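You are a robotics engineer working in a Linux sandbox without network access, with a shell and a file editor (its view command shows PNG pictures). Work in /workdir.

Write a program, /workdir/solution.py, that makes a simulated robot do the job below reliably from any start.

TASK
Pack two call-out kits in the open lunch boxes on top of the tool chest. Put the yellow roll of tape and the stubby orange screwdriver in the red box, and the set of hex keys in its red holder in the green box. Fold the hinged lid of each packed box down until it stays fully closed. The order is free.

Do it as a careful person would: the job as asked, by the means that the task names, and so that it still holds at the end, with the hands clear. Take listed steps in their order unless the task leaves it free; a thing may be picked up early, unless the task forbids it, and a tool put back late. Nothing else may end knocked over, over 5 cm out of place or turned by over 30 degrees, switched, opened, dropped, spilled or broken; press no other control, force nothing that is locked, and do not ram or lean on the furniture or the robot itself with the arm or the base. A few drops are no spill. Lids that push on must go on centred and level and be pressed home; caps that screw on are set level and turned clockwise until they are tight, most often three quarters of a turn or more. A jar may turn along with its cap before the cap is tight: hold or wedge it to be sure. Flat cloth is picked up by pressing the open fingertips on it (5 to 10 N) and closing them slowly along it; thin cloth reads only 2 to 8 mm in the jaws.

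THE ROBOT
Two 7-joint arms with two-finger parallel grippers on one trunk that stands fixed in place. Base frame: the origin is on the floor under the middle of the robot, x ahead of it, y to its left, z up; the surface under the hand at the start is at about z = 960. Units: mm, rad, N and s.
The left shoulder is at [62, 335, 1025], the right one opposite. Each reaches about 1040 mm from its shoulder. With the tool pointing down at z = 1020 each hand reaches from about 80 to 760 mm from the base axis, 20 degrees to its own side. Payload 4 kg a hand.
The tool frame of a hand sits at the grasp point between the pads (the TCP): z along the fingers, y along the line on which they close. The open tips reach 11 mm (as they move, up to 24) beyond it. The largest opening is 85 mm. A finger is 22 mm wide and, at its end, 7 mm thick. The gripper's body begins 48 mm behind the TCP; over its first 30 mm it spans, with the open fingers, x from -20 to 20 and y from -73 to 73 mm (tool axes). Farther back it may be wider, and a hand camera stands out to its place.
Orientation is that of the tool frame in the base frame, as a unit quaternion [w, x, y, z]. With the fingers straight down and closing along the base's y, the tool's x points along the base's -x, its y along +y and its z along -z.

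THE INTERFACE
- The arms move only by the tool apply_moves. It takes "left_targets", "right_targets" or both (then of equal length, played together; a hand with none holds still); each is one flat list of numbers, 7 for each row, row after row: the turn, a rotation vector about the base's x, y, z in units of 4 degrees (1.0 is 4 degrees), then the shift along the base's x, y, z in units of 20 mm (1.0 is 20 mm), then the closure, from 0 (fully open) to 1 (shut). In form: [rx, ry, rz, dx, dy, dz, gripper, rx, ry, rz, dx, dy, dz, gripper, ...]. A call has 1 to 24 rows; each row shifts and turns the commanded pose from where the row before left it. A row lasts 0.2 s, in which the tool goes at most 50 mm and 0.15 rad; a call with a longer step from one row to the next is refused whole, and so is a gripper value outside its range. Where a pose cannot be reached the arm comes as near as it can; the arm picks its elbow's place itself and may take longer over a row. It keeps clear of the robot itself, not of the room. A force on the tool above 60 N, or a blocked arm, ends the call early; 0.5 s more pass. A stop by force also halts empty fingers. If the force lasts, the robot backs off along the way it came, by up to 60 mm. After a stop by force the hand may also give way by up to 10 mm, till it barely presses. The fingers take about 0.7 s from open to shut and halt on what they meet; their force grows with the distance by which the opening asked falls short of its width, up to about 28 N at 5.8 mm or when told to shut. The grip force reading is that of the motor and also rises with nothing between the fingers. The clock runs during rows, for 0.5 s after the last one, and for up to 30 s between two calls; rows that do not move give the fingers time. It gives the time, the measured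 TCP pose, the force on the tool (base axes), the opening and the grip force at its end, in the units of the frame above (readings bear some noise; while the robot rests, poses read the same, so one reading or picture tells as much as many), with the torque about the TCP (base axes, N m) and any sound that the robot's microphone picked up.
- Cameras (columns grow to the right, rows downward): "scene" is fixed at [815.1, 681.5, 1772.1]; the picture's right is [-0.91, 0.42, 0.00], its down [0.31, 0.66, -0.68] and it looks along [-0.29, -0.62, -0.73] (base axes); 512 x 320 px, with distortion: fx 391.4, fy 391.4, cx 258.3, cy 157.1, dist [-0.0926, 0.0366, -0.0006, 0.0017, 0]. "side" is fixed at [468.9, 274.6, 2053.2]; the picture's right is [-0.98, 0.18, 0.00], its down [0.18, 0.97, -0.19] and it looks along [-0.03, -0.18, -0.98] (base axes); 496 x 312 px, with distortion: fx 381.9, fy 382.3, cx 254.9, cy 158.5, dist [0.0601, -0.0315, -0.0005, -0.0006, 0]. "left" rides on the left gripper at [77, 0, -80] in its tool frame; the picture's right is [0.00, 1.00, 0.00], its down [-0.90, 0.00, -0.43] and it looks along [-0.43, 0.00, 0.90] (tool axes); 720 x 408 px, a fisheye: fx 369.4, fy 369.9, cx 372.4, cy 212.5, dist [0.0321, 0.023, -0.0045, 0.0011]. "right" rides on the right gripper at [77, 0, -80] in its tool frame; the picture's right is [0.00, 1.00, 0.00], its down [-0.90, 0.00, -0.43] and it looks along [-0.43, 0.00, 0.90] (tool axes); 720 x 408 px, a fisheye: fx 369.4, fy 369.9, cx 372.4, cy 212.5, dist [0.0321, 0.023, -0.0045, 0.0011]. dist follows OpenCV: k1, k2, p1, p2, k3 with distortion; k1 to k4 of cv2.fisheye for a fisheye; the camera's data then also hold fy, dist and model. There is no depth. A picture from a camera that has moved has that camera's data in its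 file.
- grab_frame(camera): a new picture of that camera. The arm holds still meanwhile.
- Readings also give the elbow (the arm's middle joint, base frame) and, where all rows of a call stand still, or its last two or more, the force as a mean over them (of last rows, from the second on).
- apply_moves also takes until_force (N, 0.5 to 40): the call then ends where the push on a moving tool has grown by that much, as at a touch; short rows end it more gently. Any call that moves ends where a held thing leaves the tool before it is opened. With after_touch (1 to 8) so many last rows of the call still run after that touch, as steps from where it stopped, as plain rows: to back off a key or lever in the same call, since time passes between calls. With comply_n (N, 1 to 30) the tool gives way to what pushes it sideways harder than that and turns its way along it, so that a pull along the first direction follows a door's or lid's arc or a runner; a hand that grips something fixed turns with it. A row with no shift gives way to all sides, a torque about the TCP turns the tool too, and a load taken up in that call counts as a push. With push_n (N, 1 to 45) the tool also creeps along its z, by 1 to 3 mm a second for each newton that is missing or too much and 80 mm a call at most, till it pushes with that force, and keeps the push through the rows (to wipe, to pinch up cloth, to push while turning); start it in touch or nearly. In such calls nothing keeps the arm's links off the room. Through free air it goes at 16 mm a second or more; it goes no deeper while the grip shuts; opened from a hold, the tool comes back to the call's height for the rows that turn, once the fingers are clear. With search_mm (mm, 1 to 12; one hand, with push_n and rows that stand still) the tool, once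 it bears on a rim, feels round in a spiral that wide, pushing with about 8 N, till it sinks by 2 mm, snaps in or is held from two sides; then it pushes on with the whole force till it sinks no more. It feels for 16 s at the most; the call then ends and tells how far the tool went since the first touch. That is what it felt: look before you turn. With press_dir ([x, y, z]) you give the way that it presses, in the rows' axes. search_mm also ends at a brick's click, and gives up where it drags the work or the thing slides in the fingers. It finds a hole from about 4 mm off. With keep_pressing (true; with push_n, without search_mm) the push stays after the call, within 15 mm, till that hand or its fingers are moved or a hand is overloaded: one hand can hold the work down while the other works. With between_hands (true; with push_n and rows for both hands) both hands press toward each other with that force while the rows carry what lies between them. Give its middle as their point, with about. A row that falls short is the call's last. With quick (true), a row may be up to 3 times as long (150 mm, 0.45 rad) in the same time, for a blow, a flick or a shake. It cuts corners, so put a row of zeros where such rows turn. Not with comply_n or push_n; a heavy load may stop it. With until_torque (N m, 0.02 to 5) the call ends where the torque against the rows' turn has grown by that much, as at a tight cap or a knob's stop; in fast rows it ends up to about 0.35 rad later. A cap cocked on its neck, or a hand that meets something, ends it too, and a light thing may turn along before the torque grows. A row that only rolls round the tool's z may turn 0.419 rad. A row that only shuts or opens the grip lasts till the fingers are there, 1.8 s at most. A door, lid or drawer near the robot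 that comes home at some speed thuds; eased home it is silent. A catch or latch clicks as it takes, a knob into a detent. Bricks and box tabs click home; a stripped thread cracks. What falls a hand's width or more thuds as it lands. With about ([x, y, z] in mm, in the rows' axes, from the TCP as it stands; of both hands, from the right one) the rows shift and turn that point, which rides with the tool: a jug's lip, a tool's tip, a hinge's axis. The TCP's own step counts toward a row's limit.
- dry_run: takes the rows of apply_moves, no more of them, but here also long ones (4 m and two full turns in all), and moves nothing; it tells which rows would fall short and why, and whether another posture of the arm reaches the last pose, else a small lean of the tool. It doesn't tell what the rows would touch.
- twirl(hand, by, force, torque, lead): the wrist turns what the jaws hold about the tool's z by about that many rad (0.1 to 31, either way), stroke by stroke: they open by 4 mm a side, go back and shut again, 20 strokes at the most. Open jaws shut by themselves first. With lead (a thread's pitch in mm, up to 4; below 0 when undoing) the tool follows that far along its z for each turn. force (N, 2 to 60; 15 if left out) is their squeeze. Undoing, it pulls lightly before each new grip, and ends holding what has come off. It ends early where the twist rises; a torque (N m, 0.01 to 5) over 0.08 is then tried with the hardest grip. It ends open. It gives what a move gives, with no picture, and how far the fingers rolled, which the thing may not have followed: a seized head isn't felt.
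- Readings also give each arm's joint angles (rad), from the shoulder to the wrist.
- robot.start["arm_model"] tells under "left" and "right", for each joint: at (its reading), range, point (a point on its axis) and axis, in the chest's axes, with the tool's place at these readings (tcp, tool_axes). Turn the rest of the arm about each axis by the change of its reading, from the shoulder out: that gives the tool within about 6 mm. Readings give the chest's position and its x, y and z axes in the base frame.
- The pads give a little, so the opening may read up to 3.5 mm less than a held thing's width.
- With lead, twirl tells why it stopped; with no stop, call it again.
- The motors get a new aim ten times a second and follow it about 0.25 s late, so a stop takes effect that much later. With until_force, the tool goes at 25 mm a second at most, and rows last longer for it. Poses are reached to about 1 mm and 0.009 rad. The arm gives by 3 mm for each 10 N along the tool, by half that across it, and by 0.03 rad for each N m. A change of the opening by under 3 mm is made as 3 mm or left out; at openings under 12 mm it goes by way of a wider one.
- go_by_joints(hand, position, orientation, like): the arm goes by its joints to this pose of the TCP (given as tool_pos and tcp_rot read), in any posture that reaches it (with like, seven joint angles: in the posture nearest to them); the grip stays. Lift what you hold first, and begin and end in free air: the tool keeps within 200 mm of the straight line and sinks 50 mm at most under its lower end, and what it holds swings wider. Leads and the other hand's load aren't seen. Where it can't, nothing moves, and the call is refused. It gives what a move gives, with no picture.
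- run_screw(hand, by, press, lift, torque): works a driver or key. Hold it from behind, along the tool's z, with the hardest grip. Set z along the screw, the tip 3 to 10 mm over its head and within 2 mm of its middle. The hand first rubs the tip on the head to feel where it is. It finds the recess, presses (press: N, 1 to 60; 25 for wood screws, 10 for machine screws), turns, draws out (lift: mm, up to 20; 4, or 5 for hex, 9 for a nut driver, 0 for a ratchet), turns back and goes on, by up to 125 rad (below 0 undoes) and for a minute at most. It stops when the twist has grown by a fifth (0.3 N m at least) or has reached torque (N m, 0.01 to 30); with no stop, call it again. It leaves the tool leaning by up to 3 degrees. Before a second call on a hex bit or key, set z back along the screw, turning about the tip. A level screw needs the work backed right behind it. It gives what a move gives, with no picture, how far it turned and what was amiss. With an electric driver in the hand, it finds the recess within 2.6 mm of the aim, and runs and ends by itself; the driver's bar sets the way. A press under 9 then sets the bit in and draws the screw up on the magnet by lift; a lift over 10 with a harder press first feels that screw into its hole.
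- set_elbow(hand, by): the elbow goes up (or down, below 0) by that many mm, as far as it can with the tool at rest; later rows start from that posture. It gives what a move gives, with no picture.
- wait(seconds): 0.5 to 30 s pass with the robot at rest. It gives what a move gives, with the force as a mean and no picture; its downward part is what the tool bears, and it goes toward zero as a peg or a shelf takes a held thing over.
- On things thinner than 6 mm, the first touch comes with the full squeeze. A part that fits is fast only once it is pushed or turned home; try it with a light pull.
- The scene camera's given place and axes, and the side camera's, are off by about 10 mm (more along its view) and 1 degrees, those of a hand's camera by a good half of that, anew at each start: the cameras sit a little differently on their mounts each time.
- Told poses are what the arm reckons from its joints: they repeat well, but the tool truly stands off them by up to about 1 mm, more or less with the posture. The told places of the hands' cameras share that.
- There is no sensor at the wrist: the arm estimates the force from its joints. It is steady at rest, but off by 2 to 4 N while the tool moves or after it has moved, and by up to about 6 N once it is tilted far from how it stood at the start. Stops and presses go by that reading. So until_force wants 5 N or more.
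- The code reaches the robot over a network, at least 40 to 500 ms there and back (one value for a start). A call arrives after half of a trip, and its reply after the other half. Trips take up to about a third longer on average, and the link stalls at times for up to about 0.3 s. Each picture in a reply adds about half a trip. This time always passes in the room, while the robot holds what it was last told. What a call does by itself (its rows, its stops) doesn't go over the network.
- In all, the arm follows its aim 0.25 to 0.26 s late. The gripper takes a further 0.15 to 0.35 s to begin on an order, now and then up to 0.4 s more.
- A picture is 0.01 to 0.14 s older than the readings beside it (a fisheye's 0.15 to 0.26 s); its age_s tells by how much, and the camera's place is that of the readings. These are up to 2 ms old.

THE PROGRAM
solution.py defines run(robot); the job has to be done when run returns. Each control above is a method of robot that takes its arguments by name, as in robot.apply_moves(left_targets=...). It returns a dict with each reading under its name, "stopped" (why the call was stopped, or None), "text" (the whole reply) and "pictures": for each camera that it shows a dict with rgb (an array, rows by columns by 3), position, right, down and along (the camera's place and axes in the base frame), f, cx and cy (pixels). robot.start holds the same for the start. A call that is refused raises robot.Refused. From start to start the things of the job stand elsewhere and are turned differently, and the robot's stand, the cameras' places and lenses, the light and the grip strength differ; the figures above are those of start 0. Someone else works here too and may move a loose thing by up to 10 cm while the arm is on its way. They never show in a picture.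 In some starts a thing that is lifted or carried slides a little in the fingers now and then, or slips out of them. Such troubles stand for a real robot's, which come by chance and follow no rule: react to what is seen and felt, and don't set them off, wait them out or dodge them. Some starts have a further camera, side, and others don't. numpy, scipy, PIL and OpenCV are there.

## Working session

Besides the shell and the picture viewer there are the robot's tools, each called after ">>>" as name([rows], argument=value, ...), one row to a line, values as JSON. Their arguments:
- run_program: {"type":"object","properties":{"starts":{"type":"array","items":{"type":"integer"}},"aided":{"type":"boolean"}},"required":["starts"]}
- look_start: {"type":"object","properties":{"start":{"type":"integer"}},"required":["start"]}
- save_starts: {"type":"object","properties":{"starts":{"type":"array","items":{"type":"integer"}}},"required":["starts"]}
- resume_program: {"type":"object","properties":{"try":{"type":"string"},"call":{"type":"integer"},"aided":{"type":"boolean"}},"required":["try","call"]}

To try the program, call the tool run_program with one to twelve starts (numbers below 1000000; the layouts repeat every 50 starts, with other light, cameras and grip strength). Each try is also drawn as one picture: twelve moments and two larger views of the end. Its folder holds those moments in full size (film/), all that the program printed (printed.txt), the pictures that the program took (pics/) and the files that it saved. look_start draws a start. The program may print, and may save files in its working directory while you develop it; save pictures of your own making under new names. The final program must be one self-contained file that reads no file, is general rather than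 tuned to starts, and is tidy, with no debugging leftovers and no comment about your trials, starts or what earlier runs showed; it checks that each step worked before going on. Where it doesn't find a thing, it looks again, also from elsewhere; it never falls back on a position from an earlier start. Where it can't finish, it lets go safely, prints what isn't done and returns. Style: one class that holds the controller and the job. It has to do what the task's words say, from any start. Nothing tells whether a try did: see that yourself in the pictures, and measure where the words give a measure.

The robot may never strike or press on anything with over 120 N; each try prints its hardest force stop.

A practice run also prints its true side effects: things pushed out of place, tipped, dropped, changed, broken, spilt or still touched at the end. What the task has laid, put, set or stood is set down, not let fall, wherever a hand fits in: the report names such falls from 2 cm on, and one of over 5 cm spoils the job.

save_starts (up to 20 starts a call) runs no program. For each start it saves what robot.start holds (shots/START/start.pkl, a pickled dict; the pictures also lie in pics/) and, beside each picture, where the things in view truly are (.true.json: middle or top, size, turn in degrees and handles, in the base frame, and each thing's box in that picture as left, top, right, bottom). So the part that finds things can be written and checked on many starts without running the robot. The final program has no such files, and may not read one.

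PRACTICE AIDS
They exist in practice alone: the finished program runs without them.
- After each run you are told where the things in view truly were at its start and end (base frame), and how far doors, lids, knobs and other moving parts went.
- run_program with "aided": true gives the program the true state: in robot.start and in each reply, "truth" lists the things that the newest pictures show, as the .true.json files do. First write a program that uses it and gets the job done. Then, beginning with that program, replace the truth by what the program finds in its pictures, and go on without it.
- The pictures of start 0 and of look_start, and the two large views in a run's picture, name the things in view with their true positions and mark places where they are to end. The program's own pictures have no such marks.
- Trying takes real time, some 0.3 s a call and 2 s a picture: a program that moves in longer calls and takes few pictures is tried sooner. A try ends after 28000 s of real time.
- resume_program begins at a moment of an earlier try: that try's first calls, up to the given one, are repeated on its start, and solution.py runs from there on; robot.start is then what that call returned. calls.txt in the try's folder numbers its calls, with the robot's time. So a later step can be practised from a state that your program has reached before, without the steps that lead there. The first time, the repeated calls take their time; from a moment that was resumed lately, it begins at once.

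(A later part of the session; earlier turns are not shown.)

>>> run_program(starts=[113,114,115,116,117,118], aided=true)

```text
start 113: the program ran to its end; ended at 296 s after 139 calls; force stops 0; side effects: none; picture: runs/018_start113/film.png
truly, at the start (base frame, mm): insulating tape middle [401.0, 185.0, 969.0], turned -166.0 degrees; lunch box middle [680.0, 260.0, 981.0], turned -105.0 degrees; stubby screwdriver middle [481.0, 193.0, 976.0], turned 89.0 degrees; lunch box lid middle [788.0, 231.0, 1070.0], turned to 105.0 degrees (shut 0.0, open 105.0); hex key set middle [429.0, 44.0, 974.0], turned 84.0 degrees; lunch box middle [539.0, -152.0, 981.0], turned 167.0 degrees; second lunch box lid middle [513.0, -261.0, 1070.0], turned to 105.0 degrees (shut 0.0, open 105.0); top tool chest drawer middle [461.0, 50.0, 872.0], slid to 0.0 (shut 0.0, open 375.0)
truly, at the end (base frame, mm): insulating tape middle [700.0, 300.0, 973.0], turned 178.0 degrees; lunch box middle [680.0, 260.0, 981.0], turned -105.0 degrees; stubby screwdriver middle [665.0, 241.0, 980.0], turned 121.0 degrees; lunch box lid middle [677.0, 261.0, 1027.0], turned to -0.0 degrees (shut 0.0, open 105.0); hex key set middle [541.0, -151.0, 978.0], turned -14.0 degrees; lunch box middle [539.0, -152.0, 981.0], turned 167.0 degrees; second lunch box lid middle [540.0, -149.0, 1027.0], turned to -0.0 degrees (shut 0.0, open 105.0)
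truly, parts that move: lunch box lid turns from 0 (shut) to 105 (open) degrees: 105 at the start, -0 to 105 on the way, -0 at the end; second lunch box lid turns from 0 (shut) to 105 (open) degrees: 105 at the start, -0 to 105 on the way, -0 at the end; top tool chest drawer slides from 0 (shut) to 375 (open) mm: 0 at the start, 0 to 0 on the way, 0 at the end; third left relay cabinet drawer slides from 0 (shut) to 125 (open) mm: 0 at the start, 0 to 0 on the way, 0 at the end; top left relay cabinet drawer slides from 0 (shut) to 125 (open) mm: 0 at the start, 0 to 0 on the way, 0 at the end; top second relay cabinet drawer slides from 0 (shut) to 125 (open) mm: 0 at the start, 0 to 0 on the way, 0 at the end; second left relay cabinet drawer slides from 0 (shut) to 125 (open) mm: 0 at the start, 0 to 0 on the way, 0 at the end; second second relay cabinet drawer slides from 0 (shut) to 125 (open) mm: 0 at the start, 0 to 0 on the way, 0 at the end
Both kits are packed and shut.
shut [True, True] t 296.1

start 114: the program ran to its end; ended at 305 s after 155 calls; force stops 0; side effects: none; picture: runs/018_start114/film.png
truly, at the start (base frame, mm): insulating tape middle [454.0, 101.0, 969.0], turned -77.0 degrees; lunch box middle [722.0, 154.0, 981.0], turned -74.0 degrees; stubby screwdriver middle [481.0, -179.0, 976.0], turned -65.0 degrees; lunch box lid middle [830.0, 185.0, 1070.0], turned to 105.0 degrees (shut 0.0, open 105.0); hex key set middle [432.0, -37.0, 974.0], turned -122.0 degrees; lunch box middle [661.0, -290.0, 981.0], turned 156.0 degrees; second lunch box lid middle [615.0, -392.0, 1070.0], turned to 105.0 degrees (shut 0.0, open 105.0)
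truly, at the end (base frame, mm): insulating tape middle [743.0, 112.0, 973.0], turned -106.0 degrees; lunch box middle [722.0, 154.0, 981.0], turned -74.0 degrees; stubby screwdriver middle [725.0, 179.0, 980.0], turned -28.0 degrees; lunch box lid middle [719.0, 153.0, 1027.0], turned to -0.0 degrees (shut 0.0, open 105.0); hex key set middle [653.0, -288.0, 978.0], turned 170.0 degrees; lunch box middle [661.0, -290.0, 981.0], turned 156.0 degrees; second lunch box lid middle [662.0, -288.0, 1027.0], turned to -0.0 degrees (shut 0.0, open 105.0)
truly, parts that move: lunch box lid turns from 0 (shut) to 105 (open) degrees: 105 at the start, -0 to 105 on the way, -0 at the end; second lunch box lid turns from 0 (shut) to 105 (open) degrees: 105 at the start, -0 to 105 on the way, -0 at the end; top tool chest drawer slides from 0 (shut) to 375 (open) mm: 0 at the start, 0 to 0 on the way, 0 at the end; second tool chest drawer slides from 0 (shut) to 375 (open) mm: 0 at the start, 0 to 0 on the way, 0 at the end; third tool chest drawer slides from 0 (shut) to 375 (open) mm: 0 at the start, 0 to 0 on the way, 0 at the end; fourth tool chest drawer slides from 0 (shut) to 375 (open) mm: 0 at the start, 0 to 0 on the way, 0 at the end; shredder lid turns from 0 (shut) to 92 (open) degrees: -0 at the start, -0 to -0 on the way, -0 at the end; top left relay cabinet drawer slides from 0 (shut) to 125 (open) mm: 0 at the start, 0 to 0 on the way, 0 at the end
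Setback: the screwdriver slipped out of the fingers.
Both kits are packed and shut.
shut [True, True] t 305.3

start 115: the program ran to its end; ended at 303 s after 160 calls; force stops 0; side effects: none; picture: runs/018_start115/film.png
truly, at the start (base frame, mm): insulating tape middle [437.0, -80.0, 969.0], turned 39.0 degrees; lunch box middle [678.0, 189.0, 981.0], turned 103.0 degrees; stubby screwdriver middle [481.0, 47.0, 976.0], turned -41.0 degrees; lunch box lid middle [569.0, 163.0, 1070.0], turned to 105.0 degrees (shut 0.0, open 105.0); hex key set middle [468.0, -260.0, 974.0], turned 167.0 degrees; lunch box middle [712.0, -261.0, 981.0], turned 5.0 degrees; second lunch box lid middle [703.0, -150.0, 1070.0], turned to 105.0 degrees (shut 0.0, open 105.0); top tool chest drawer middle [511.0, 0.0, 872.0], slid to 0.0 (shut 0.0, open 375.0)
truly, at the end (base frame, mm): insulating tape middle [678.0, 232.0, 973.0], turned 103.0 degrees; lunch box middle [678.0, 189.0, 981.0], turned 103.0 degrees; stubby screwdriver middle [699.0, 150.0, 980.0], turned -30.0 degrees; lunch box lid middle [681.0, 189.0, 1027.0], turned to -0.0 degrees (shut 0.0, open 105.0); hex key set middle [712.0, -261.0, 978.0], turned -175.0 degrees; lunch box middle [712.0, -261.0, 981.0], turned 5.0 degrees; second lunch box lid middle [712.0, -264.0, 1027.0], turned to -0.0 degrees (shut 0.0, open 105.0)
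truly, parts that move: lunch box lid turns from 0 (shut) to 105 (open) degrees: 105 at the start, -0 to 105 on the way, -0 at the end; second lunch box lid turns from 0 (shut) to 105 (open) degrees: 105 at the start, -0 to 105 on the way, -0 at the end; top tool chest drawer slides from 0 (shut) to 375 (open) mm: 0 at the start, 0 to 0 on the way, 0 at the end; top left relay cabinet drawer slides from 0 (shut) to 125 (open) mm: 0 at the start, 0 to 0 on the way, 0 at the end; second left relay cabinet drawer slides from 0 (shut) to 125 (open) mm: 0 at the start, 0 to 0 on the way, 0 at the end; top second relay cabinet drawer slides from 0 (shut) to 125 (open) mm: 0 at the start, 0 to 0 on the way, 0 at the end; third left relay cabinet drawer slides from 0 (shut) to 125 (open) mm: 0 at the start, 0 to 0 on the way, 0 at the end; second second relay cabinet drawer slides from 0 (shut) to 125 (open) mm: 0 at the start, 0 to 0 on the way, 0 at the end
Setback: the hex key set is not where it was.
Setback: the hex key set is not where it was.
Both kits are packed and shut.
shut [True, True] t 303.3

start 116: the program ran to its end; ended at 298 s after 138 calls; force stops 0; side effects: none; picture: runs/018_start116/film.png
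truly, at the start (base frame, mm): insulating tape middle [431.0, 147.0, 969.0], turned -82.0 degrees; lunch box middle [592.0, 192.0, 981.0], turned 81.0 degrees; stubby screwdriver middle [474.0, -79.0, 976.0], turned 14.0 degrees; lunch box lid middle [482.0, 210.0, 1070.0], turned to 105.0 degrees (shut 0.0, open 105.0); hex key set middle [527.0, -169.0, 974.0], turned 44.0 degrees; lunch box middle [695.0, -128.0, 981.0], turned -102.0 degrees; second lunch box lid middle [804.0, -151.0, 1070.0], turned to 105.0 degrees (shut 0.0, open 105.0); top tool chest drawer middle [511.0, 50.0, 872.0], slid to 0.0 (shut 0.0, open 375.0)
truly, at the end (base frame, mm): insulating tape middle [608.0, 232.0, 973.0], turned -39.0 degrees; lunch box middle [592.0, 192.0, 981.0], turned 81.0 degrees; stubby screwdriver middle [581.0, 174.0, 980.0], turned -54.0 degrees; lunch box lid middle [595.0, 191.0, 1027.0], turned to -0.0 degrees (shut 0.0, open 105.0); hex key set middle [694.0, -130.0, 978.0], turned 78.0 degrees; lunch box middle [695.0, -128.0, 981.0], turned -102.0 degrees; second lunch box lid middle [693.0, -127.0, 1027.0], turned to -0.0 degrees (shut 0.0, open 105.0)
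truly, parts that move: lunch box lid turns from 0 (shut) to 105 (open) degrees: 105 at the start, -0 to 105 on the way, -0 at the end; second lunch box lid turns from 0 (shut) to 105 (open) degrees: 105 at the start, -0 to 105 on the way, -0 at the end; top tool chest drawer slides from 0 (shut) to 375 (open) mm: 0 at the start, 0 to 0 on the way, 0 at the end; second tool chest drawer slides from 0 (shut) to 375 (open) mm: 0 at the start, 0 to 0 on the way, 0 at the end; top left relay cabinet drawer slides from 0 (shut) to 125 (open) mm: 0 at the start, 0 to 0 on the way, 0 at the end; second left relay cabinet drawer slides from 0 (shut) to 125 (open) mm: 0 at the start, 0 to 0 on the way, 0 at the end; top second relay cabinet drawer slides from 0 (shut) to 125 (open) mm: 0 at the start, 0 to 0 on the way, 0 at the end; third left relay cabinet drawer slides from 0 (shut) to 125 (open) mm: 0 at the start, 0 to 0 on the way, 0 at the end
Both kits are packed and shut.
shut [True, True] t 297.8

start 117: the program ran to its end; ended at 307 s after 138 calls; force stops 0; side effects: none; picture: runs/018_start117/film.png
truly, at the start (base frame, mm): insulating tape middle [459.0, 285.0, 969.0], turned -37.0 degrees; lunch box middle [684.0, 124.0, 981.0], turned -117.0 degrees; stubby screwdriver middle [390.0, -41.0, 976.0], turned -16.0 degrees; lunch box lid middle [784.0, 73.0, 1070.0], turned to 105.0 degrees (shut 0.0, open 105.0); hex key set middle [430.0, -227.0, 974.0], turned 84.0 degrees; lunch box middle [577.0, -217.0, 981.0], turned 0.0 degrees; second lunch box lid middle [578.0, -105.0, 1070.0], turned to 105.0 degrees (shut 0.0, open 105.0); top tool chest drawer middle [461.0, 0.0, 872.0], slid to 0.0 (shut 0.0, open 375.0); wheel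 socket middle [680.0, -56.0, 980.0], turned -90.0 degrees
truly, at the end (base frame, mm): insulating tape middle [671.0, 78.0, 973.0], turned 176.0 degrees; lunch box middle [685.0, 123.0, 981.0], turned -117.0 degrees; stubby screwdriver middle [709.0, 161.0, 980.0], turned 19.0 degrees; lunch box lid middle [682.0, 125.0, 1027.0], turned to -0.0 degrees (shut 0.0, open 105.0); hex key set middle [567.0, -215.0, 978.0], turned 0.0 degrees; lunch box middle [577.0, -217.0, 981.0], turned 0.0 degrees; second lunch box lid middle [577.0, -220.0, 1027.0], turned to -0.0 degrees (shut 0.0, open 105.0)
truly, parts that move: lunch box lid turns from 0 (shut) to 105 (open) degrees: 105 at the start, -0 to 105 on the way, -0 at the end; second lunch box lid turns from 0 (shut) to 105 (open) degrees: 105 at the start, -0 to 105 on the way, -0 at the end; top tool chest drawer slides from 0 (shut) to 375 (open) mm: 0 at the start, 0 to 0 on the way, 0 at the end; shredder lid turns from 0 (shut) to 92 (open) degrees: -0 at the start, -0 to -0 on the way, -0 at the end; label printer lid turns from 0 (shut) to 92 (open) degrees: -0 at the start, -0 to -0 on the way, -0 at the end; top left relay cabinet drawer slides from 0 (shut) to 125 (open) mm: 0 at the start, 0 to 0 on the way, 0 at the end; second left relay cabinet drawer slides from 0 (shut) to 125 (open) mm: 0 at the start, 0 to 0 on the way, 0 at the end; top second relay cabinet drawer slides from 0 (shut) to 125 (open) mm: 0 at the start, 0 to 0 on the way, 0 at the end
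Both kits are packed and shut.
shut [True, True] t 306.4

start 118: the program ran to its end; ended at 328 s after 141 calls; force stops 0; side effects: none; picture: runs/018_start118/film.png
truly, at the start (base frame, mm): insulating tape middle [372.0, 143.0, 969.0], turned 57.0 degrees; lunch box middle [650.0, 201.0, 981.0], turned -82.0 degrees; stubby screwdriver middle [561.0, -10.0, 976.0], turned 109.0 degrees; lunch box lid middle [761.0, 216.0, 1070.0], turned to 105.0 degrees (shut 0.0, open 105.0); hex key set middle [396.0, -97.0, 974.0], turned -103.0 degrees; lunch box middle [553.0, -213.0, 981.0], turned 117.0 degrees; second lunch box lid middle [453.0, -263.0, 1070.0], turned to 105.0 degrees (shut 0.0, open 105.0); top tool chest drawer middle [461.0, 0.0, 872.0], slid to 0.0 (shut 0.0, open 375.0)
truly, at the end (base frame, mm): insulating tape middle [656.0, 245.0, 973.0], turned -70.0 degrees; lunch box middle [650.0, 201.0, 981.0], turned -82.0 degrees; stubby screwdriver middle [647.0, 153.0, 980.0], turned -129.0 degrees; lunch box lid middle [648.0, 200.0, 1027.0], turned to -0.0 degrees (shut 0.0, open 105.0); hex key set middle [552.0, -211.0, 978.0], turned 117.0 degrees; lunch box middle [553.0, -213.0, 981.0], turned 117.0 degrees; second lunch box lid middle [555.0, -212.0, 1027.0], turned to -0.0 degrees (shut 0.0, open 105.0)
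truly, parts that move: lunch box lid turns from 0 (shut) to 105 (open) degrees: 105 at the start, -0 to 105 on the way, -0 at the end; second lunch box lid turns from 0 (shut) to 105 (open) degrees: 105 at the start, -0 to 105 on the way, -0 at the end; top tool chest drawer slides from 0 (shut) to 375 (open) mm: 0 at the start, 0 to 0 on the way, 0 at the end; second tool chest drawer slides from 0 (shut) to 375 (open) mm: 0 at the start, 0 to 0 on the way, 0 at the end; top left relay cabinet drawer slides from 0 (shut) to 125 (open) mm: 0 at the start, 0 to 0 on the way, 0 at the end; top second relay cabinet drawer slides from 0 (shut) to 125 (open) mm: 0 at the start, 0 to 0 on the way, 0 at the end; second left relay cabinet drawer slides from 0 (shut) to 125 (open) mm: 0 at the start, 0 to 0 on the way, 0 at the end; third left relay cabinet drawer slides from 0 (shut) to 125 (open) mm: 0 at the start, 0 to 0 on the way, 0 at the end
Both kits are packed and shut.
shut [True, True] t 327.6
```

```bash
cd /workdir/dev; python3 summ.py 018; grep -v -E " mv |route|track (red|green|socket)" ../runs/018_start115/log.txt | grep -E "hex|SETB" | cut -c1-200; grep -E "held|load at|touched|putting|gripped" ../runs/017_start11[12]/log.txt ../runs/017_start106/log.txt| cut -c1-200
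```

```text
018_start113 first [0.88, 0.95, 0.93, 0.89, 0.91, 0.89] srch 6 cost [0.4, 1.4, 0.9] fold [0.8, 2.51] held [0.7, 1.0, 1.3] [0.0, 0.0, 1.0] touch ['0.60', '1.20', '1.01'] press ['1.03T', '2.03T'] room 22.75  shut [True, True] pic
018_start114 first [0.89, 0.95, 0.88, 0.88, 0.89, 0.91] srch 7 cost [1.2, 1.1, 1.5, 3.5] fold [2.66, 0.87] held [0.9, 1.3, 2.4] [1.0, 1.0, 12.0] touch ['1.60', '0.24', '7.47'] press ['1.48T', '2.08T'] room 21.74  shut [True, True] pic
        59   123s    !! apply_moves stopped: stopped in row 4 (left hand): the held thing left the tool; the commanded pose is now the  []
        59   125s    load at [ 524.1 -111.9 1030.6] gap 0.00
        60   126s SETBACK RuntimeError('the screwdriver slipped out of the fingers')
018_start115 first [0.93, 0.93, 0.96, 0.91, 0.71, 0.86] srch 6 cost [0.5, 0.6, 0.8, 0.9, 1.4] fold [1.01, 0.81] held [0.6, 1.1, 0.5] [1.0, 11.0, 1.0] touch ['0.74', '1.84', '1.34'] press ['1.78T', '2.38T'] room 7.41  shut [True, True] pic
        30    67s SETBACK RuntimeError('the hex key set is not where it was')
        39    78s SETBACK RuntimeError('the hex key set is not where it was')
018_start116 first [0.95, 0.93, 0.98, 0.89, 0.79, 0.83] srch 6 cost [0.8, 0.8, 4.8] fold [4.38, 1.07] held [1.1, 1.4, 0.7] [4.0, 0.0, 0.0] touch ['0.30', '1.51', '2.99'] press ['2.40T', '1.83T'] room 15.59  shut [True, True] pic
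018_start117 first [0.9, 0.92, 0.76, 0.92, 0.87, 0.95] srch 6 cost [1.4, 3.1, 3.3] fold [2.31, 1.27] held [2.2, 1.5, 2.0] [0.0, 13.0, 3.0] touch ['2.70', '0.84', '3.17'] press ['2.30T', '1.43T'] room 23.25  shut [True, True] pic
018_start118 first [0.9, 0.92, 0.98, 0.94, 0.91, 0.89] srch 6 cost [0.8, 1.0, 2.7] fold [1.0, 2.58] held [5.5, 0.5, 0.5] [0.0, 1.0, 1.0] touch ['6.54', '1.91', '1.30'] press ['1.43T', '1.63T'] room 22.03  shut [True, True] pic
 21    45s    search hex key set 0.71 1.00 [ 468.2 -259.4  960. ] [0]
 21    45s    err red b[0.3 0.  0.3] green[-0.3  0.4 -0.1] tape[-0.1  0.7 -0. ] screw[ 0.5 -0.3 -0.4] hex k[0.2 0.6 0.6] socke[0.5 0.9 0. ]
 21    45s  picking hex key set right 0 0.25 0.21 10.00 0.00 0.00 68 [ 0.  0. 70.]
 26    63s    track hex key set 0.97 1.00 [ 467.7 -259.3  960. ] True
 26    63s    err red b[0.  0.6 0.9] green[-0.3  0.4 -0.1] tape[-0.1  0.7 -0. ] screw[ 0.5 -0.3 -0.4] hex k[-0.3  0.7  0.6] socke[0.5 0.9 0. ]
 30    67s    track hex key set 0.77 1.00 [ 505.  -272.7  960. ] True
 30    67s    err red b[0.1 0.7 0.9] green[-0.4 -0.  -0.8] tape[-0.1  0.7 -0. ] screw[ 0.5 -0.3 -0.4] hex k[-18.    5.3   0.7] socke[0.5 0.9 0. ]
 30    67s SETBACK RuntimeError('the hex key set is not where it was')
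 34    70s    track hex key set 0.97 0.83 [ 532.9 -278.7  960. ] False
 34    70s    err red b[0.2 0.7 0.9] green[-0.4 -0.  -0.8] tape[-0.1  0.7 -0. ] screw[ 0.5 -0.3 -0.4] hex k[-18.    5.3   0.7] socke[0.5 0.9 0. ]
 34    70s  picking hex key set right 0 0.38 0.21 10.00 0.00 0.00 68 [ 0.  0. 70.]
 39    78s    track hex key set 0.95 1.00 [ 522.6 -276.7  960. ] True
 39    78s    err red b[0.2 0.7 0.9] green[0.5 0.4 0.2] tape[-0.1  0.7 -0. ] screw[ 0.5 -0.3 -0.4] hex k[-0.4  1.3  1.2] socke[0.5 0.9 0. ]
 39    78s SETBACK RuntimeError('the hex key set is not where it was')
 43    81s    track hex key set 0.94 1.00 [ 522.6 -276.7  960. ] False
 43    81s    err red b[0.3 0.8 0.9] green[0.6 0.1 0.1] tape[-0.1  0.7 -0. ] screw[ 0.5 -0.3 -0.4] hex k[-0.4  1.3  1.2] socke[0.5 0.9 0. ]
 43    81s  picking hex key set right 0 0.61 0.21 10.00 0.00 0.00 68 [ 0.  0. 70.]
 48    89s    track hex key set 0.96 1.00 [ 522.6 -276.7  960. ] True
 48    89s    err red b[0.3 0.7 0.9] green[0.6 0.7 0.4] tape[-0.1  0.7 -0. ] screw[ 0.5 -0.3 -0.4] hex k[-0.4  1.3  0.1] socke[0.5 0.9 0. ]
 52    94s    track hex key set 0.96 1.00 [ 523.5 -277.4  960. ] True
 52    94s    err red b[0.3 0.6 0.9] green[ 0.7 -0.1 -0.1] tape[-0.1  0.7 -0. ] screw[ 0.5 -0.3 -0.4] hex k[0.5 0.6 0.7] socke[0.5 0.9 0. ]
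 54    99s  gripped hex key set 35.90
 55   101s  putting hex key set 0 0.21 [ 0.  0. 70.]
 59   105s    err red b[0.3 0.6 0.9] green[ 0.   0.5 -0.2] tape[-0.1  0.7 -0. ] screw[ 0.5 -0.3 -0.4] hex k[ 0.5  0.5 -0.1] socke[0.5 0.9 0. ]
 67   118s    track hex key set 0.87 1.00 [ 711.8 -260.3  963. ] True
 67   118s    err red b[0.4 0.8 0.9] green[ 0.3  0.3 -0.1] tape[-0.1  0.7 -0. ] screw[ 0.5 -0.3 -0.4] hex k[-0.2 -0.3 -0.6] socke[0.5 0.9 0. ]
 72   128s    track hex key set 0.22 0.00 [ 711.3 -260.6  963. ] False
 72   128s    err red b[0.4 0.8 0.9] green[-0.2 -0.1 -0.3] tape[-0.1  0.7 -0. ] screw[ 0.5 -0.3 -0.4] hex k[-0.7 -0.6 -0.8] socke[0.5 0.9 0. ]
 79   143s    err red b[0.3 0.7 0.8] green[ 1.6  0.1 -0.2] tape[-0.1  0.7 -0. ] screw[ 0.5 -0.3 -0.4] hex k[ 1.1  0.5 -0.7] socke[0.5 0.9 0. ]
 84   150s    err red b[0.3 0.7 0.8] green[ 1.8  0.9 -0.7] tape[-0.1  0.7 -0. ] screw[ 0.5 -0.3 -0.4] hex k[ 1.3  1.3 -1.2] socke[0.5 0.9 0. ]
 93   175s    err red b[-0.4  0.1  0. ] green[-0.1  1.8 -0.8] tape[-0.1  0.7 -0. ] screw[ 0.2 -1.4 -1. ] hex k[-0.6  2.3 -1.3] socke[0.5 0.9 0. ]
 97   179s    err red b[-0.5 -0.2  0.1] green[-0.   1.7 -0.8] tape[-0.1  0.7 -0. ] screw[-0.2 -1.7 -0.4] hex k[-0.6  2.1 -1.3] socke[0.5 0.9 0. ]
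105   197s    err red b[-0.8 -0.2  0.2] green[ 0.   1.7 -0.7] tape[-0.1  0.7 -0. ] screw[ 0.2 -0.5 -1.6] hex k[-0.5  2.2 -1.2] socke[0.5 0.9 0. ]
113   211s    err red b[-0.7 -0.3  0.2] green[ 0.1  1.6 -0.7] tape[-0.1  0.7 -0. ] screw[ 0.1 -1.2 -2.5] hex k[-0.5  2.1 -1.2] socke[0.5 0.9 0. ]
119   223s    err red b[-0.6 -0.   0.1] green[ 0.1  1.5 -0.6] tape[ 0.4 -0.8 -0. ] screw[ 0.2 -1.  -2.5] hex k[-0.4  2.  -1.1] socke[0.5 0.9 0. ]
123   227s    err red b[-0.5  0.1  0.2] green[ 0.1  1.5 -0.6] tape[-0.1 -1.3 -0. ] screw[ 0.4 -0.9 -2.4] hex k[-0.4  1.9 -1.1] socke[0.5 0.9 0. ]
131   243s    err red b[ 0.  -1.3  0.3] green[ 0.1  1.5 -0.5] tape[-0.5 -0.1 -0. ] screw[ 0.9 -2.2 -2.3] hex k[-0.5  2.  -1.1] socke[0.5 0.9 0. ]
139   257s    err red b[-0.1 -1.7  0.2] green[ 0.   1.3 -0.6] tape[ 0.4 -1.2 -0. ] screw[ 0.7 -2.6 -2.4] hex k[-0.5  1.8 -1.1] socke[0.5 0.9 0. ]
144   267s    err red b[-0.6 -0.9  0.3] green[-0.1  1.2 -0.4] tape[-0.2 -0.4 -0. ] screw[ 0.3 -1.8 -2.3] hex k[-0.6  1.7 -0.9] socke[0.5 0.9 0. ]
151   284s    err red b[ 0.3 -0.5  0.2] green[-0.1  1.2 -0.4] tape[ 0.8 -0.  -0. ] screw[ 1.2 -1.5 -2.4] hex k[-0.6  1.6 -1. ] socke[0.5 0.9 0. ]
156   290s    err red b[-0.2 -0.9  0.4] green[-0.   1.2 -0.5] tape[ 0.1 -0.4 -0. ] screw[ 0.8 -1.8 -2.2] hex k[-0.5  1.7 -1. ] socke[0.5 0.9 0. ]
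../runs/017_start111/log.txt: 32    74s  gripped screwdriver 35.70
../runs/017_start111/log.txt: 33    76s  putting screwdriver -1 0.50 [ 0.  0. 70.]
../runs/017_start111/log.txt: 37    81s    held [-0.8  0.1 -0.4] {'size': [95.0, 36.0, 33.0], 'yaw': 143.0, 'tilt': 1}
../runs/017_start111/log.txt: 39    88s    load at [679.  243.6 964.1] gap 35.70
../runs/017_start111/log.txt: 40    90s  touched 1.14
../runs/017_start111/log.txt: 73   151s  gripped tape 60.50
../runs/017_start111/log.txt: 74   153s  putting tape 0 1.08 [ 0.  0. 70.]
../runs/017_start111/log.txt: 79   161s    held [ 0.8 -0.9 -0.7] {'size': [62.0, 62.0, 19.0], 'yaw': 39.0, 'tilt': 0}
../runs/017_start111/log.txt: 81   168s    load at [771.5 237.5 964.1] gap 60.50
../runs/017_start111/log.txt: 82   170s  touched 1.20
../runs/017_start111/log.txt:121   247s  gripped hex key set 38.40
../runs/017_start111/log.txt:122   249s  putting hex key set 0 0.97 [-13.2 -12.4  67.6]
../runs/017_start111/log.txt:128   263s    held [ 6.4  6.  -3.8] {'size': [105.0, 36.0, 28.0], 'yaw': 43.0, 'tilt': 3}
../runs/017_start111/log.txt:130   269s    load at [ 648.2 -224.8  967.3] gap 35.90
../runs/017_start111/log.txt:131   271s  touched 4.49
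../runs/017_start112/log.txt: 32    73s  gripped screwdriver 36.10
../runs/017_start112/log.txt: 33    75s  putting screwdriver 1 0.97 [ 0.  0. 70.]
../runs/017_start112/log.txt: 38    85s    held [-0.1 -3.5  0.2] {'size': [95.0, 36.0, 33.0], 'yaw': 118.0, 'tilt': 1}
../runs/017_start112/log.txt: 40    92s    load at [637.9 259.5 963.6] gap 35.70
../runs/017_start112/log.txt: 41    93s  touched 0.54
../runs/017_start112/log.txt: 57   119s  gripped tape 60.40
../runs/017_start112/log.txt: 58   122s  putting tape 0 0.93 [-11.   -5.1  68.9]
../runs/017_start112/log.txt: 62   126s    held [-0.2 -0.6  0.2] {'size': [62.0, 62.0, 19.0], 'yaw': 12.0, 'tilt': 0}
../runs/017_start112/log.txt: 64   133s    load at [723.3 228.9 964.1] gap 60.40
../runs/017_start112/log.txt: 65   134s  touched 1.14
../runs/017_start112/log.txt:104   211s  gripped hex key set 36.10
../runs/017_start112/log.txt:105   213s  putting hex key set 0 0.39 [ 0.  0. 70.]
../runs/017_start112/log.txt:111   230s    held [ 0.6 -2.4 -7.2] {'size': [105.0, 36.0, 28.0], 'yaw': 119.0, 'tilt': 7}
../runs/017_start112/log.txt:113   237s    load at [ 651.7 -128.   970.4] gap 36.10
../runs/017_start112/log.txt:114   238s  touched 7.39
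../runs/017_start106/log.txt: 33    89s  gripped tape 60.50
../runs/017_start106/log.txt: 34    92s  putting tape 1 1.35 [ 0.  0. 70.]
../runs/017_start106/log.txt: 38    98s    held [-0.1  0.1 -3.5] {'size': [62.0, 62.0, 19.0], 'yaw': 154.0, 'tilt': 1}
../runs/017_start106/log.txt: 40   107s    load at [648.4 135.7 967.3] gap 59.80
../runs/017_start106/log.txt: 41   108s  touched 4.34
../runs/017_start106/log.txt: 58   144s  gripped hex key set 36.00
../runs/017_start106/log.txt: 59   147s  putting hex key set 0 0.20 [ 0.  0. 70.]
../runs/017_start106/log.txt: 63   152s    held [-1.2  0.2  0.7] {'size': [105.0, 36.0, 28.0], 'yaw': -179.0, 'tilt': 1}
../runs/017_start106/log.txt: 65   160s    load at [ 645.2 -313.4  963.7] gap 36.00
../runs/017_start106/log.txt: 66   162s  touched 0.74
../runs/017_start106/log.txt:103   246s  gripped screwdriver 35.70
../runs/017_start106/log.txt:104   248s  putting screwdriver 0 1.11 [-11.9   2.5  68.9]
../runs/017_start106/log.txt:109   257s    held [-0.4  0.5  0.5] {'size': [95.0, 36.0, 33.0], 'yaw': -10.0, 'tilt': 9}
../runs/017_start106/log.txt:111   266s    load at [742.1 134.7 964.8] gap 34.00
../runs/017_start106/log.txt:112   267s  touched 1.81
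```

>>> run_program(starts=[119,120,122,123,124,125], aided=true)

```text
start 119: the program ran to its end; ended at 350 s after 139 calls; force stops 0; side effects: none; picture: runs/019_start119/film.png
truly, at the start (base frame, mm): insulating tape middle [469.0, 257.0, 969.0], turned 113.0 degrees; lunch box middle [683.0, 236.0, 981.0], turned 128.0 degrees; stubby screwdriver middle [491.0, 146.0, 976.0], turned 22.0 degrees; lunch box lid middle [595.0, 167.0, 1070.0], turned to 105.0 degrees (shut 0.0, open 105.0); hex key set middle [573.0, -41.0, 974.0], turned 96.0 degrees; lunch box middle [770.0, -145.0, 981.0], turned 50.0 degrees; second lunch box lid middle [684.0, -73.0, 1070.0], turned to 105.0 degrees (shut 0.0, open 105.0)
truly, at the end (base frame, mm): insulating tape middle [719.0, 208.0, 973.0], turned 77.0 degrees; lunch box middle [683.0, 236.0, 981.0], turned 128.0 degrees; stubby screwdriver middle [660.0, 276.0, 980.0], turned 84.0 degrees; lunch box lid middle [685.0, 238.0, 1027.0], turned to -0.0 degrees (shut 0.0, open 105.0); hex key set middle [761.0, -154.0, 978.0], turned 50.0 degrees; lunch box middle [770.0, -145.0, 981.0], turned 50.0 degrees; second lunch box lid middle [772.0, -147.0, 1027.0], turned to -0.0 degrees (shut 0.0, open 105.0)
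truly, parts that move: lunch box lid turns from 0 (shut) to 105 (open) degrees: 105 at the start, -0 to 105 on the way, -0 at the end; second lunch box lid turns from 0 (shut) to 105 (open) degrees: 105 at the start, -0 to 105 on the way, -0 at the end; top tool chest drawer slides from 0 (shut) to 375 (open) mm: 0 at the start, 0 to 0 on the way, 0 at the end; second tool chest drawer slides from 0 (shut) to 375 (open) mm: 0 at the start, 0 to 0 on the way, 0 at the end; top second relay cabinet drawer slides from 0 (shut) to 125 (open) mm: 0 at the start, 0 to 0 on the way, 0 at the end; label printer lid turns from 0 (shut) to 92 (open) degrees: -0 at the start, -0 to -0 on the way, -0 at the end; top left relay cabinet drawer slides from 0 (shut) to 125 (open) mm: 0 at the start, 0 to 0 on the way, 0 at the end; second left relay cabinet drawer slides from 0 (shut) to 125 (open) mm: 0 at the start, 0 to 0 on the way, 0 at the end
Both kits are packed and shut.
shut [True, True] t 349.7

start 120: the program ran to its end; ended at 296 s after 139 calls; force stops 0; side effects: none; picture: runs/019_start120/film.png
truly, at the start (base frame, mm): insulating tape middle [635.0, 84.0, 969.0], turned 13.0 degrees; lunch box middle [721.0, 261.0, 981.0], turned 92.0 degrees; stubby screwdriver middle [522.0, -12.0, 976.0], turned 38.0 degrees; lunch box lid middle [609.0, 258.0, 1070.0], turned to 105.0 degrees (shut 0.0, open 105.0); hex key set middle [520.0, -200.0, 974.0], turned -101.0 degrees; lunch box middle [716.0, -206.0, 981.0], turned -8.0 degrees; second lunch box lid middle [731.0, -95.0, 1070.0], turned to 105.0 degrees (shut 0.0, open 105.0); top tool chest drawer middle [561.0, 50.0, 872.0], slid to 0.0 (shut 0.0, open 375.0)
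truly, at the end (base frame, mm): insulating tape middle [732.0, 217.0, 973.0], turned -78.0 degrees; lunch box middle [721.0, 261.0, 981.0], turned 92.0 degrees; stubby screwdriver middle [710.0, 304.0, 980.0], turned 135.0 degrees; lunch box lid middle [724.0, 261.0, 1027.0], turned to -0.0 degrees (shut 0.0, open 105.0); hex key set middle [707.0, -207.0, 978.0], turned 172.0 degrees; lunch box middle [716.0, -206.0, 981.0], turned -8.0 degrees; second lunch box lid middle [716.0, -209.0, 1027.0], turned to -0.0 degrees (shut 0.0, open 105.0)
truly, parts that move: lunch box lid turns from 0 (shut) to 105 (open) degrees: 105 at the start, -0 to 105 on the way, -0 at the end; second lunch box lid turns from 0 (shut) to 105 (open) degrees: 105 at the start, -0 to 105 on the way, -0 at the end; top tool chest drawer slides from 0 (shut) to 375 (open) mm: 0 at the start, 0 to 0 on the way, 0 at the end; top left relay cabinet drawer slides from 0 (shut) to 125 (open) mm: 0 at the start, 0 to 0 on the way, 0 at the end; second left relay cabinet drawer slides from 0 (shut) to 125 (open) mm: 0 at the start, 0 to 0 on the way, 0 at the end; top second relay cabinet drawer slides from 0 (shut) to 125 (open) mm: 0 at the start, 0 to 0 on the way, 0 at the end; second second relay cabinet drawer slides from 0 (shut) to 125 (open) mm: 0 at the start, 0 to 0 on the way, 0 at the end; top third relay cabinet drawer slides from 0 (shut) to 125 (open) mm: 0 at the start, 0 to 0 on the way, 0 at the end
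Both kits are packed and shut.
shut [True, True] t 295.6

start 122: the program ran to its end; ended at 281 s after 138 calls; force stops 0; side effects: none; picture: runs/019_start122/film.png
truly, at the start (base frame, mm): insulating tape middle [511.0, 48.0, 969.0], turned 45.0 degrees; lunch box middle [697.0, 178.0, 981.0], turned 27.0 degrees; stubby screwdriver middle [484.0, -248.0, 976.0], turned 93.0 degrees; lunch box lid middle [646.0, 277.0, 1070.0], turned to 105.0 degrees (shut 0.0, open 105.0); hex key set middle [537.0, -278.0, 974.0], turned -93.0 degrees; lunch box middle [712.0, -200.0, 981.0], turned -108.0 degrees; second lunch box lid middle [818.0, -235.0, 1070.0], turned to 105.0 degrees (shut 0.0, open 105.0); top tool chest drawer middle [561.0, 0.0, 872.0], slid to 0.0 (shut 0.0, open 375.0)
truly, at the end (base frame, mm): insulating tape middle [741.0, 191.0, 973.0], turned 26.0 degrees; lunch box middle [697.0, 178.0, 981.0], turned 27.0 degrees; stubby screwdriver middle [655.0, 158.0, 980.0], turned 161.0 degrees; lunch box lid middle [698.0, 175.0, 1027.0], turned to -0.0 degrees (shut 0.0, open 105.0); hex key set middle [709.0, -206.0, 978.0], turned 72.0 degrees; lunch box middle [712.0, -200.0, 981.0], turned -108.0 degrees; second lunch box lid middle [709.0, -199.0, 1027.0], turned to -0.0 degrees (shut 0.0, open 105.0)
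truly, parts that move: lunch box lid turns from 0 (shut) to 105 (open) degrees: 105 at the start, -0 to 105 on the way, -0 at the end; second lunch box lid turns from 0 (shut) to 105 (open) degrees: 105 at the start, -0 to 105 on the way, -0 at the end; top tool chest drawer slides from 0 (shut) to 375 (open) mm: 0 at the start, 0 to 0 on the way, 0 at the end; second tool chest drawer slides from 0 (shut) to 375 (open) mm: 0 at the start, 0 to 0 on the way, 0 at the end; third tool chest drawer slides from 0 (shut) to 375 (open) mm: 0 at the start, 0 to 0 on the way, 0 at the end; fourth tool chest drawer slides from 0 (shut) to 375 (open) mm: 0 at the start, 0 to 0 on the way, 0 at the end; top left relay cabinet drawer slides from 0 (shut) to 125 (open) mm: 0 at the start, 0 to 0 on the way, 0 at the end; second left relay cabinet drawer slides from 0 (shut) to 125 (open) mm: 0 at the start, 0 to 0 on the way, 0 at the end
Both kits are packed and shut.
shut [True, True] t 280.7

start 123: the program ran to its end; ended at 320 s after 140 calls; force stops 0; side effects: none; picture: runs/019_start123/film.png
truly, at the start (base frame, mm): insulating tape middle [644.0, -88.0, 969.0], turned -123.0 degrees; lunch box middle [523.0, 147.0, 981.0], turned -174.0 degrees; stubby screwdriver middle [503.0, -20.0, 976.0], turned 41.0 degrees; lunch box lid middle [535.0, 36.0, 1070.0], turned to 105.0 degrees (shut 0.0, open 105.0); hex key set middle [418.0, -182.0, 974.0], turned 77.0 degrees; lunch box middle [674.0, -284.0, 981.0], turned -17.0 degrees; second lunch box lid middle [707.0, -177.0, 1070.0], turned to 105.0 degrees (shut 0.0, open 105.0); top tool chest drawer middle [511.0, -50.0, 872.0], slid to 0.0 (shut 0.0, open 375.0)
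truly, at the end (base frame, mm): insulating tape middle [567.0, 139.0, 973.0], turned -130.0 degrees; lunch box middle [522.0, 146.0, 981.0], turned -173.0 degrees; stubby screwdriver middle [479.0, 115.0, 980.0], turned -139.0 degrees; lunch box lid middle [522.0, 149.0, 1027.0], turned to -0.0 degrees (shut 0.0, open 105.0); hex key set middle [661.0, -277.0, 978.0], turned -2.0 degrees; lunch box middle [674.0, -284.0, 981.0], turned -17.0 degrees; second lunch box lid middle [673.0, -287.0, 1027.0], turned to -0.0 degrees (shut 0.0, open 105.0)
truly, parts that move: lunch box lid turns from 0 (shut) to 105 (open) degrees: 105 at the start, -0 to 105 on the way, -0 at the end; second lunch box lid turns from 0 (shut) to 105 (open) degrees: 105 at the start, -0 to 105 on the way, -0 at the end; top tool chest drawer slides from 0 (shut) to 375 (open) mm: 0 at the start, 0 to 0 on the way, 0 at the end; shredder lid turns from 0 (shut) to 92 (open) degrees: -0 at the start, -0 to -0 on the way, -0 at the end; top left relay cabinet drawer slides from 0 (shut) to 125 (open) mm: 0 at the start, 0 to 0 on the way, 0 at the end; second left relay cabinet drawer slides from 0 (shut) to 125 (open) mm: 0 at the start, 0 to 0 on the way, 0 at the end; top second relay cabinet drawer slides from 0 (shut) to 125 (open) mm: 0 at the start, 0 to 0 on the way, 0 at the end; second second relay cabinet drawer slides from 0 (shut) to 125 (open) mm: 0 at the start, 0 to 0 on the way, 0 at the end
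Both kits are packed and shut.
shut [True, True] t 319.9

start 124: the program ran to its end; ended at 283 s after 147 calls; force stops 0; side effects: none; picture: runs/019_start124/film.png
truly, at the start (base frame, mm): insulating tape middle [431.0, 0.0, 969.0], turned -145.0 degrees; lunch box middle [642.0, 228.0, 981.0], turned 85.0 degrees; stubby screwdriver middle [696.0, 45.0, 976.0], turned 0.0 degrees; lunch box lid middle [531.0, 237.0, 1070.0], turned to 105.0 degrees (shut 0.0, open 105.0); hex key set middle [547.0, -13.0, 974.0], turned -29.0 degrees; lunch box middle [626.0, -217.0, 981.0], turned -66.0 degrees; second lunch box lid middle [728.0, -171.0, 1070.0], turned to 105.0 degrees (shut 0.0, open 105.0); top tool chest drawer middle [511.0, 0.0, 872.0], slid to 0.0 (shut 0.0, open 375.0)
truly, at the end (base frame, mm): insulating tape middle [657.0, 270.0, 973.0], turned -105.0 degrees; lunch box middle [642.0, 228.0, 981.0], turned 85.0 degrees; stubby screwdriver middle [648.0, 182.0, 980.0], turned -49.0 degrees; lunch box lid middle [645.0, 227.0, 1027.0], turned to -0.0 degrees (shut 0.0, open 105.0); hex key set middle [628.0, -218.0, 978.0], turned -66.0 degrees; lunch box middle [626.0, -217.0, 981.0], turned -66.0 degrees; second lunch box lid middle [624.0, -218.0, 1027.0], turned to -0.0 degrees (shut 0.0, open 105.0)
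truly, parts that move: lunch box lid turns from 0 (shut) to 105 (open) degrees: 105 at the start, -0 to 105 on the way, -0 at the end; second lunch box lid turns from 0 (shut) to 105 (open) degrees: 105 at the start, -0 to 105 on the way, -0 at the end; top tool chest drawer slides from 0 (shut) to 375 (open) mm: 0 at the start, 0 to 0 on the way, 0 at the end; top left relay cabinet drawer slides from 0 (shut) to 125 (open) mm: 0 at the start, 0 to 0 on the way, 0 at the end; top second relay cabinet drawer slides from 0 (shut) to 125 (open) mm: 0 at the start, 0 to 0 on the way, 0 at the end; second left relay cabinet drawer slides from 0 (shut) to 125 (open) mm: 0 at the start, 0 to 0 on the way, 0 at the end; third left relay cabinet drawer slides from 0 (shut) to 125 (open) mm: 0 at the start, 0 to 0 on the way, 0 at the end; second second relay cabinet drawer slides from 0 (shut) to 125 (open) mm: 0 at the start, 0 to 0 on the way, 0 at the end
Setback: the hex key set is not where it was.
Both kits are packed and shut.
shut [True, True] t 282.9

start 125: the program ran to its end; ended at 309 s after 138 calls; force stops 0; side effects: none; picture: runs/019_start125/film.png
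truly, at the start (base frame, mm): insulating tape middle [451.0, 159.0, 969.0], turned -52.0 degrees; lunch box middle [718.0, 99.0, 981.0], turned -26.0 degrees; stubby screwdriver middle [507.0, -81.0, 976.0], turned 29.0 degrees; lunch box lid middle [766.0, 200.0, 1070.0], turned to 105.0 degrees (shut 0.0, open 105.0); hex key set middle [454.0, -220.0, 974.0], turned 105.0 degrees; lunch box middle [620.0, -271.0, 981.0], turned -3.0 degrees; second lunch box lid middle [627.0, -160.0, 1070.0], turned to 105.0 degrees (shut 0.0, open 105.0); top tool chest drawer middle [511.0, -50.0, 872.0], slid to 0.0 (shut 0.0, open 375.0)
truly, at the end (base frame, mm): insulating tape middle [761.0, 89.0, 973.0], turned -78.0 degrees; lunch box middle [719.0, 99.0, 981.0], turned -26.0 degrees; stubby screwdriver middle [673.0, 110.0, 980.0], turned -160.0 degrees; lunch box lid middle [717.0, 96.0, 1027.0], turned to -0.0 degrees (shut 0.0, open 105.0); hex key set middle [619.0, -271.0, 978.0], turned -3.0 degrees; lunch box middle [620.0, -271.0, 981.0], turned -3.0 degrees; second lunch box lid middle [620.0, -274.0, 1027.0], turned to -0.0 degrees (shut 0.0, open 105.0)
truly, parts that move: lunch box lid turns from 0 (shut) to 105 (open) degrees: 105 at the start, -0 to 105 on the way, -0 at the end; second lunch box lid turns from 0 (shut) to 105 (open) degrees: 105 at the start, -0 to 105 on the way, -0 at the end; top tool chest drawer slides from 0 (shut) to 375 (open) mm: 0 at the start, 0 to 0 on the way, 0 at the end; second tool chest drawer slides from 0 (shut) to 375 (open) mm: 0 at the start, 0 to 0 on the way, 0 at the end; third tool chest drawer slides from 0 (shut) to 375 (open) mm: 0 at the start, 0 to 0 on the way, 0 at the end; fourth tool chest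 drawer slides from 0 (shut) to 375 (open) mm: 0 at the start, 0 to 0 on the way, 0 at the end; top left relay cabinet drawer slides from 0 (shut) to 125 (open) mm: 0 at the start, 0 to 0 on the way, 0 at the end; second left relay cabinet drawer slides from 0 (shut) to 125 (open) mm: 0 at the start, 0 to 0 on the way, 0 at the end
Both kits are packed and shut.
shut [True, True] t 308.5
```

```bash
cd /workdir/dev; python3 summ.py 019; cat rp.py | head -70
```

```text
019_start119 first [0.91, 0.96, 0.92, 0.91, 0.87, 0.9] srch 6 cost [1.9, 3.6, 6.3] fold [1.28, 0.83] held [2.5, 0.8, 0.5] [3.0, 1.0, 1.0] touch ['3.85', '1.04', '0.62'] press ['1.80T', '1.18T'] room 7.18  shut [True, True] pic
019_start120 first [0.91, 0.94, 0.99, 0.92, 0.76, 0.86] srch 6 cost [0.5, 1.1, 1.7] fold [1.35, 0.82] held [0.8, 3.4, 1.7] [0.0, 6.0, 1.0] touch ['0.74', '-1.09', '1.50'] press ['1.88T', '0.60T'] room 16.86  shut [True, True] pic
019_start122 first [0.94, 0.95, 0.83, 0.89, 0.78, 0.9] srch 6 cost [1.2, 6.7, 3.0] fold [0.87, 2.84] held [2.4, 0.9, 5.1] [0.0, 1.0, 1.0] touch ['1.00', '1.61', '1.21'] press ['1.78T', '1.88T'] room 16.48  shut [True, True] pic
019_start123 first [0.94, 0.94, 0.97, 0.91, 0.87, 0.9] srch 6 cost [2.0, 2.9, 3.8] fold [0.9, 1.21] held [5.8, 0.7, 2.3] [4.0, 0.0, 12.0] touch ['0.81', '0.92', '6.77'] press ['0.78T', '0.43T'] room 10.93  shut [True, True] pic
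019_start124 first [0.92, 0.95, 0.98, 0.89, 0.87, 0.91] srch 7 cost [0.5, 0.8, 1.5, 1.5] fold [1.84, 0.9] held [0.6, 1.3, 0.7] [0.0, 0.0, 0.0] touch ['0.84', '1.14', '1.64'] press ['1.43T', '1.68T'] room 16.77  shut [True, True] pic
        26    64s SETBACK RuntimeError('the hex key set is not where it was')
019_start125 first [0.92, 0.93, 0.88, 0.91, 0.85, 0.9] srch 6 cost [1.3, 1.6, 2.0] fold [0.91, 1.15] held [1.0, 0.9, 0.3] [0.0, 1.0, 0.0] touch ['0.87', '0.94', '1.00'] press ['1.33T', '0.98T'] room 22.91  shut [True, True] pic
import sys,glob,pickle,time,numpy as np,cv2
from types import SimpleNamespace as NS
from packer import *
from wrap import fmt,NAMES
from dbg import draw,sheet
np.set_printoptions(precision=1,suppress=True,linewidth=200)
class Rec:
    def __init__(s,run):
        s.D=pickle.load(open(glob.glob(f'/workdir/runs/{run}*/rec.pkl')[0],'rb')); s.K=KitPacker(NS(start=s.D['start']))
        s.K.note=lambda *a:print('     ',*map(fmt,a)) if a[0]!='observed' else 0
        s.pics={n:(cam,dict(pic,rgb=cv2.imdecode(png,1)),state,truth) for n,cam,pic,png,state,truth in s.D['store']}
    def view(s,n):
        cam,pic,state,truth=s.pics[n]; s.K.state=state; v=s.K.view(cam,pic); v.truth=truth; v.n=n; return v
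    def model(s,n):
        m=[m for m in s.D['models'] if m[0]<=n][-1]; K=s.K; K.mount=dict(m[2])
        for t in K.things+[K.chest]:
            t.pose,a,t.lost=m[1][t.name][:3]
            if len(m[1][t.name])>3: t.shape=t.shapes[m[1][t.name][3]]
            if a is not None: t.shape=K.box_shape(t.colour,a); t.shut=a<0.1
        return K
if __name__=='__main__':
    R=Rec(sys.argv[1]); ns=list(map(int,sys.argv[2:])); print(list(R.pics))
    ims=[]
    for n in ns:
        K=R.model(min([m[0] for m in R.D['models'] if m[0]>=n] or [9999])); im=draw(K,R.view(n)); cv2.putText(im,str(n),(5,20),0,0.7,(0,255,255),2); ims.append(im)
    cv2.imwrite('/tmp/a.png',sheet(ims,2,1.0) if len(ims)<=6 else sheet(ims,3,0.75))
```

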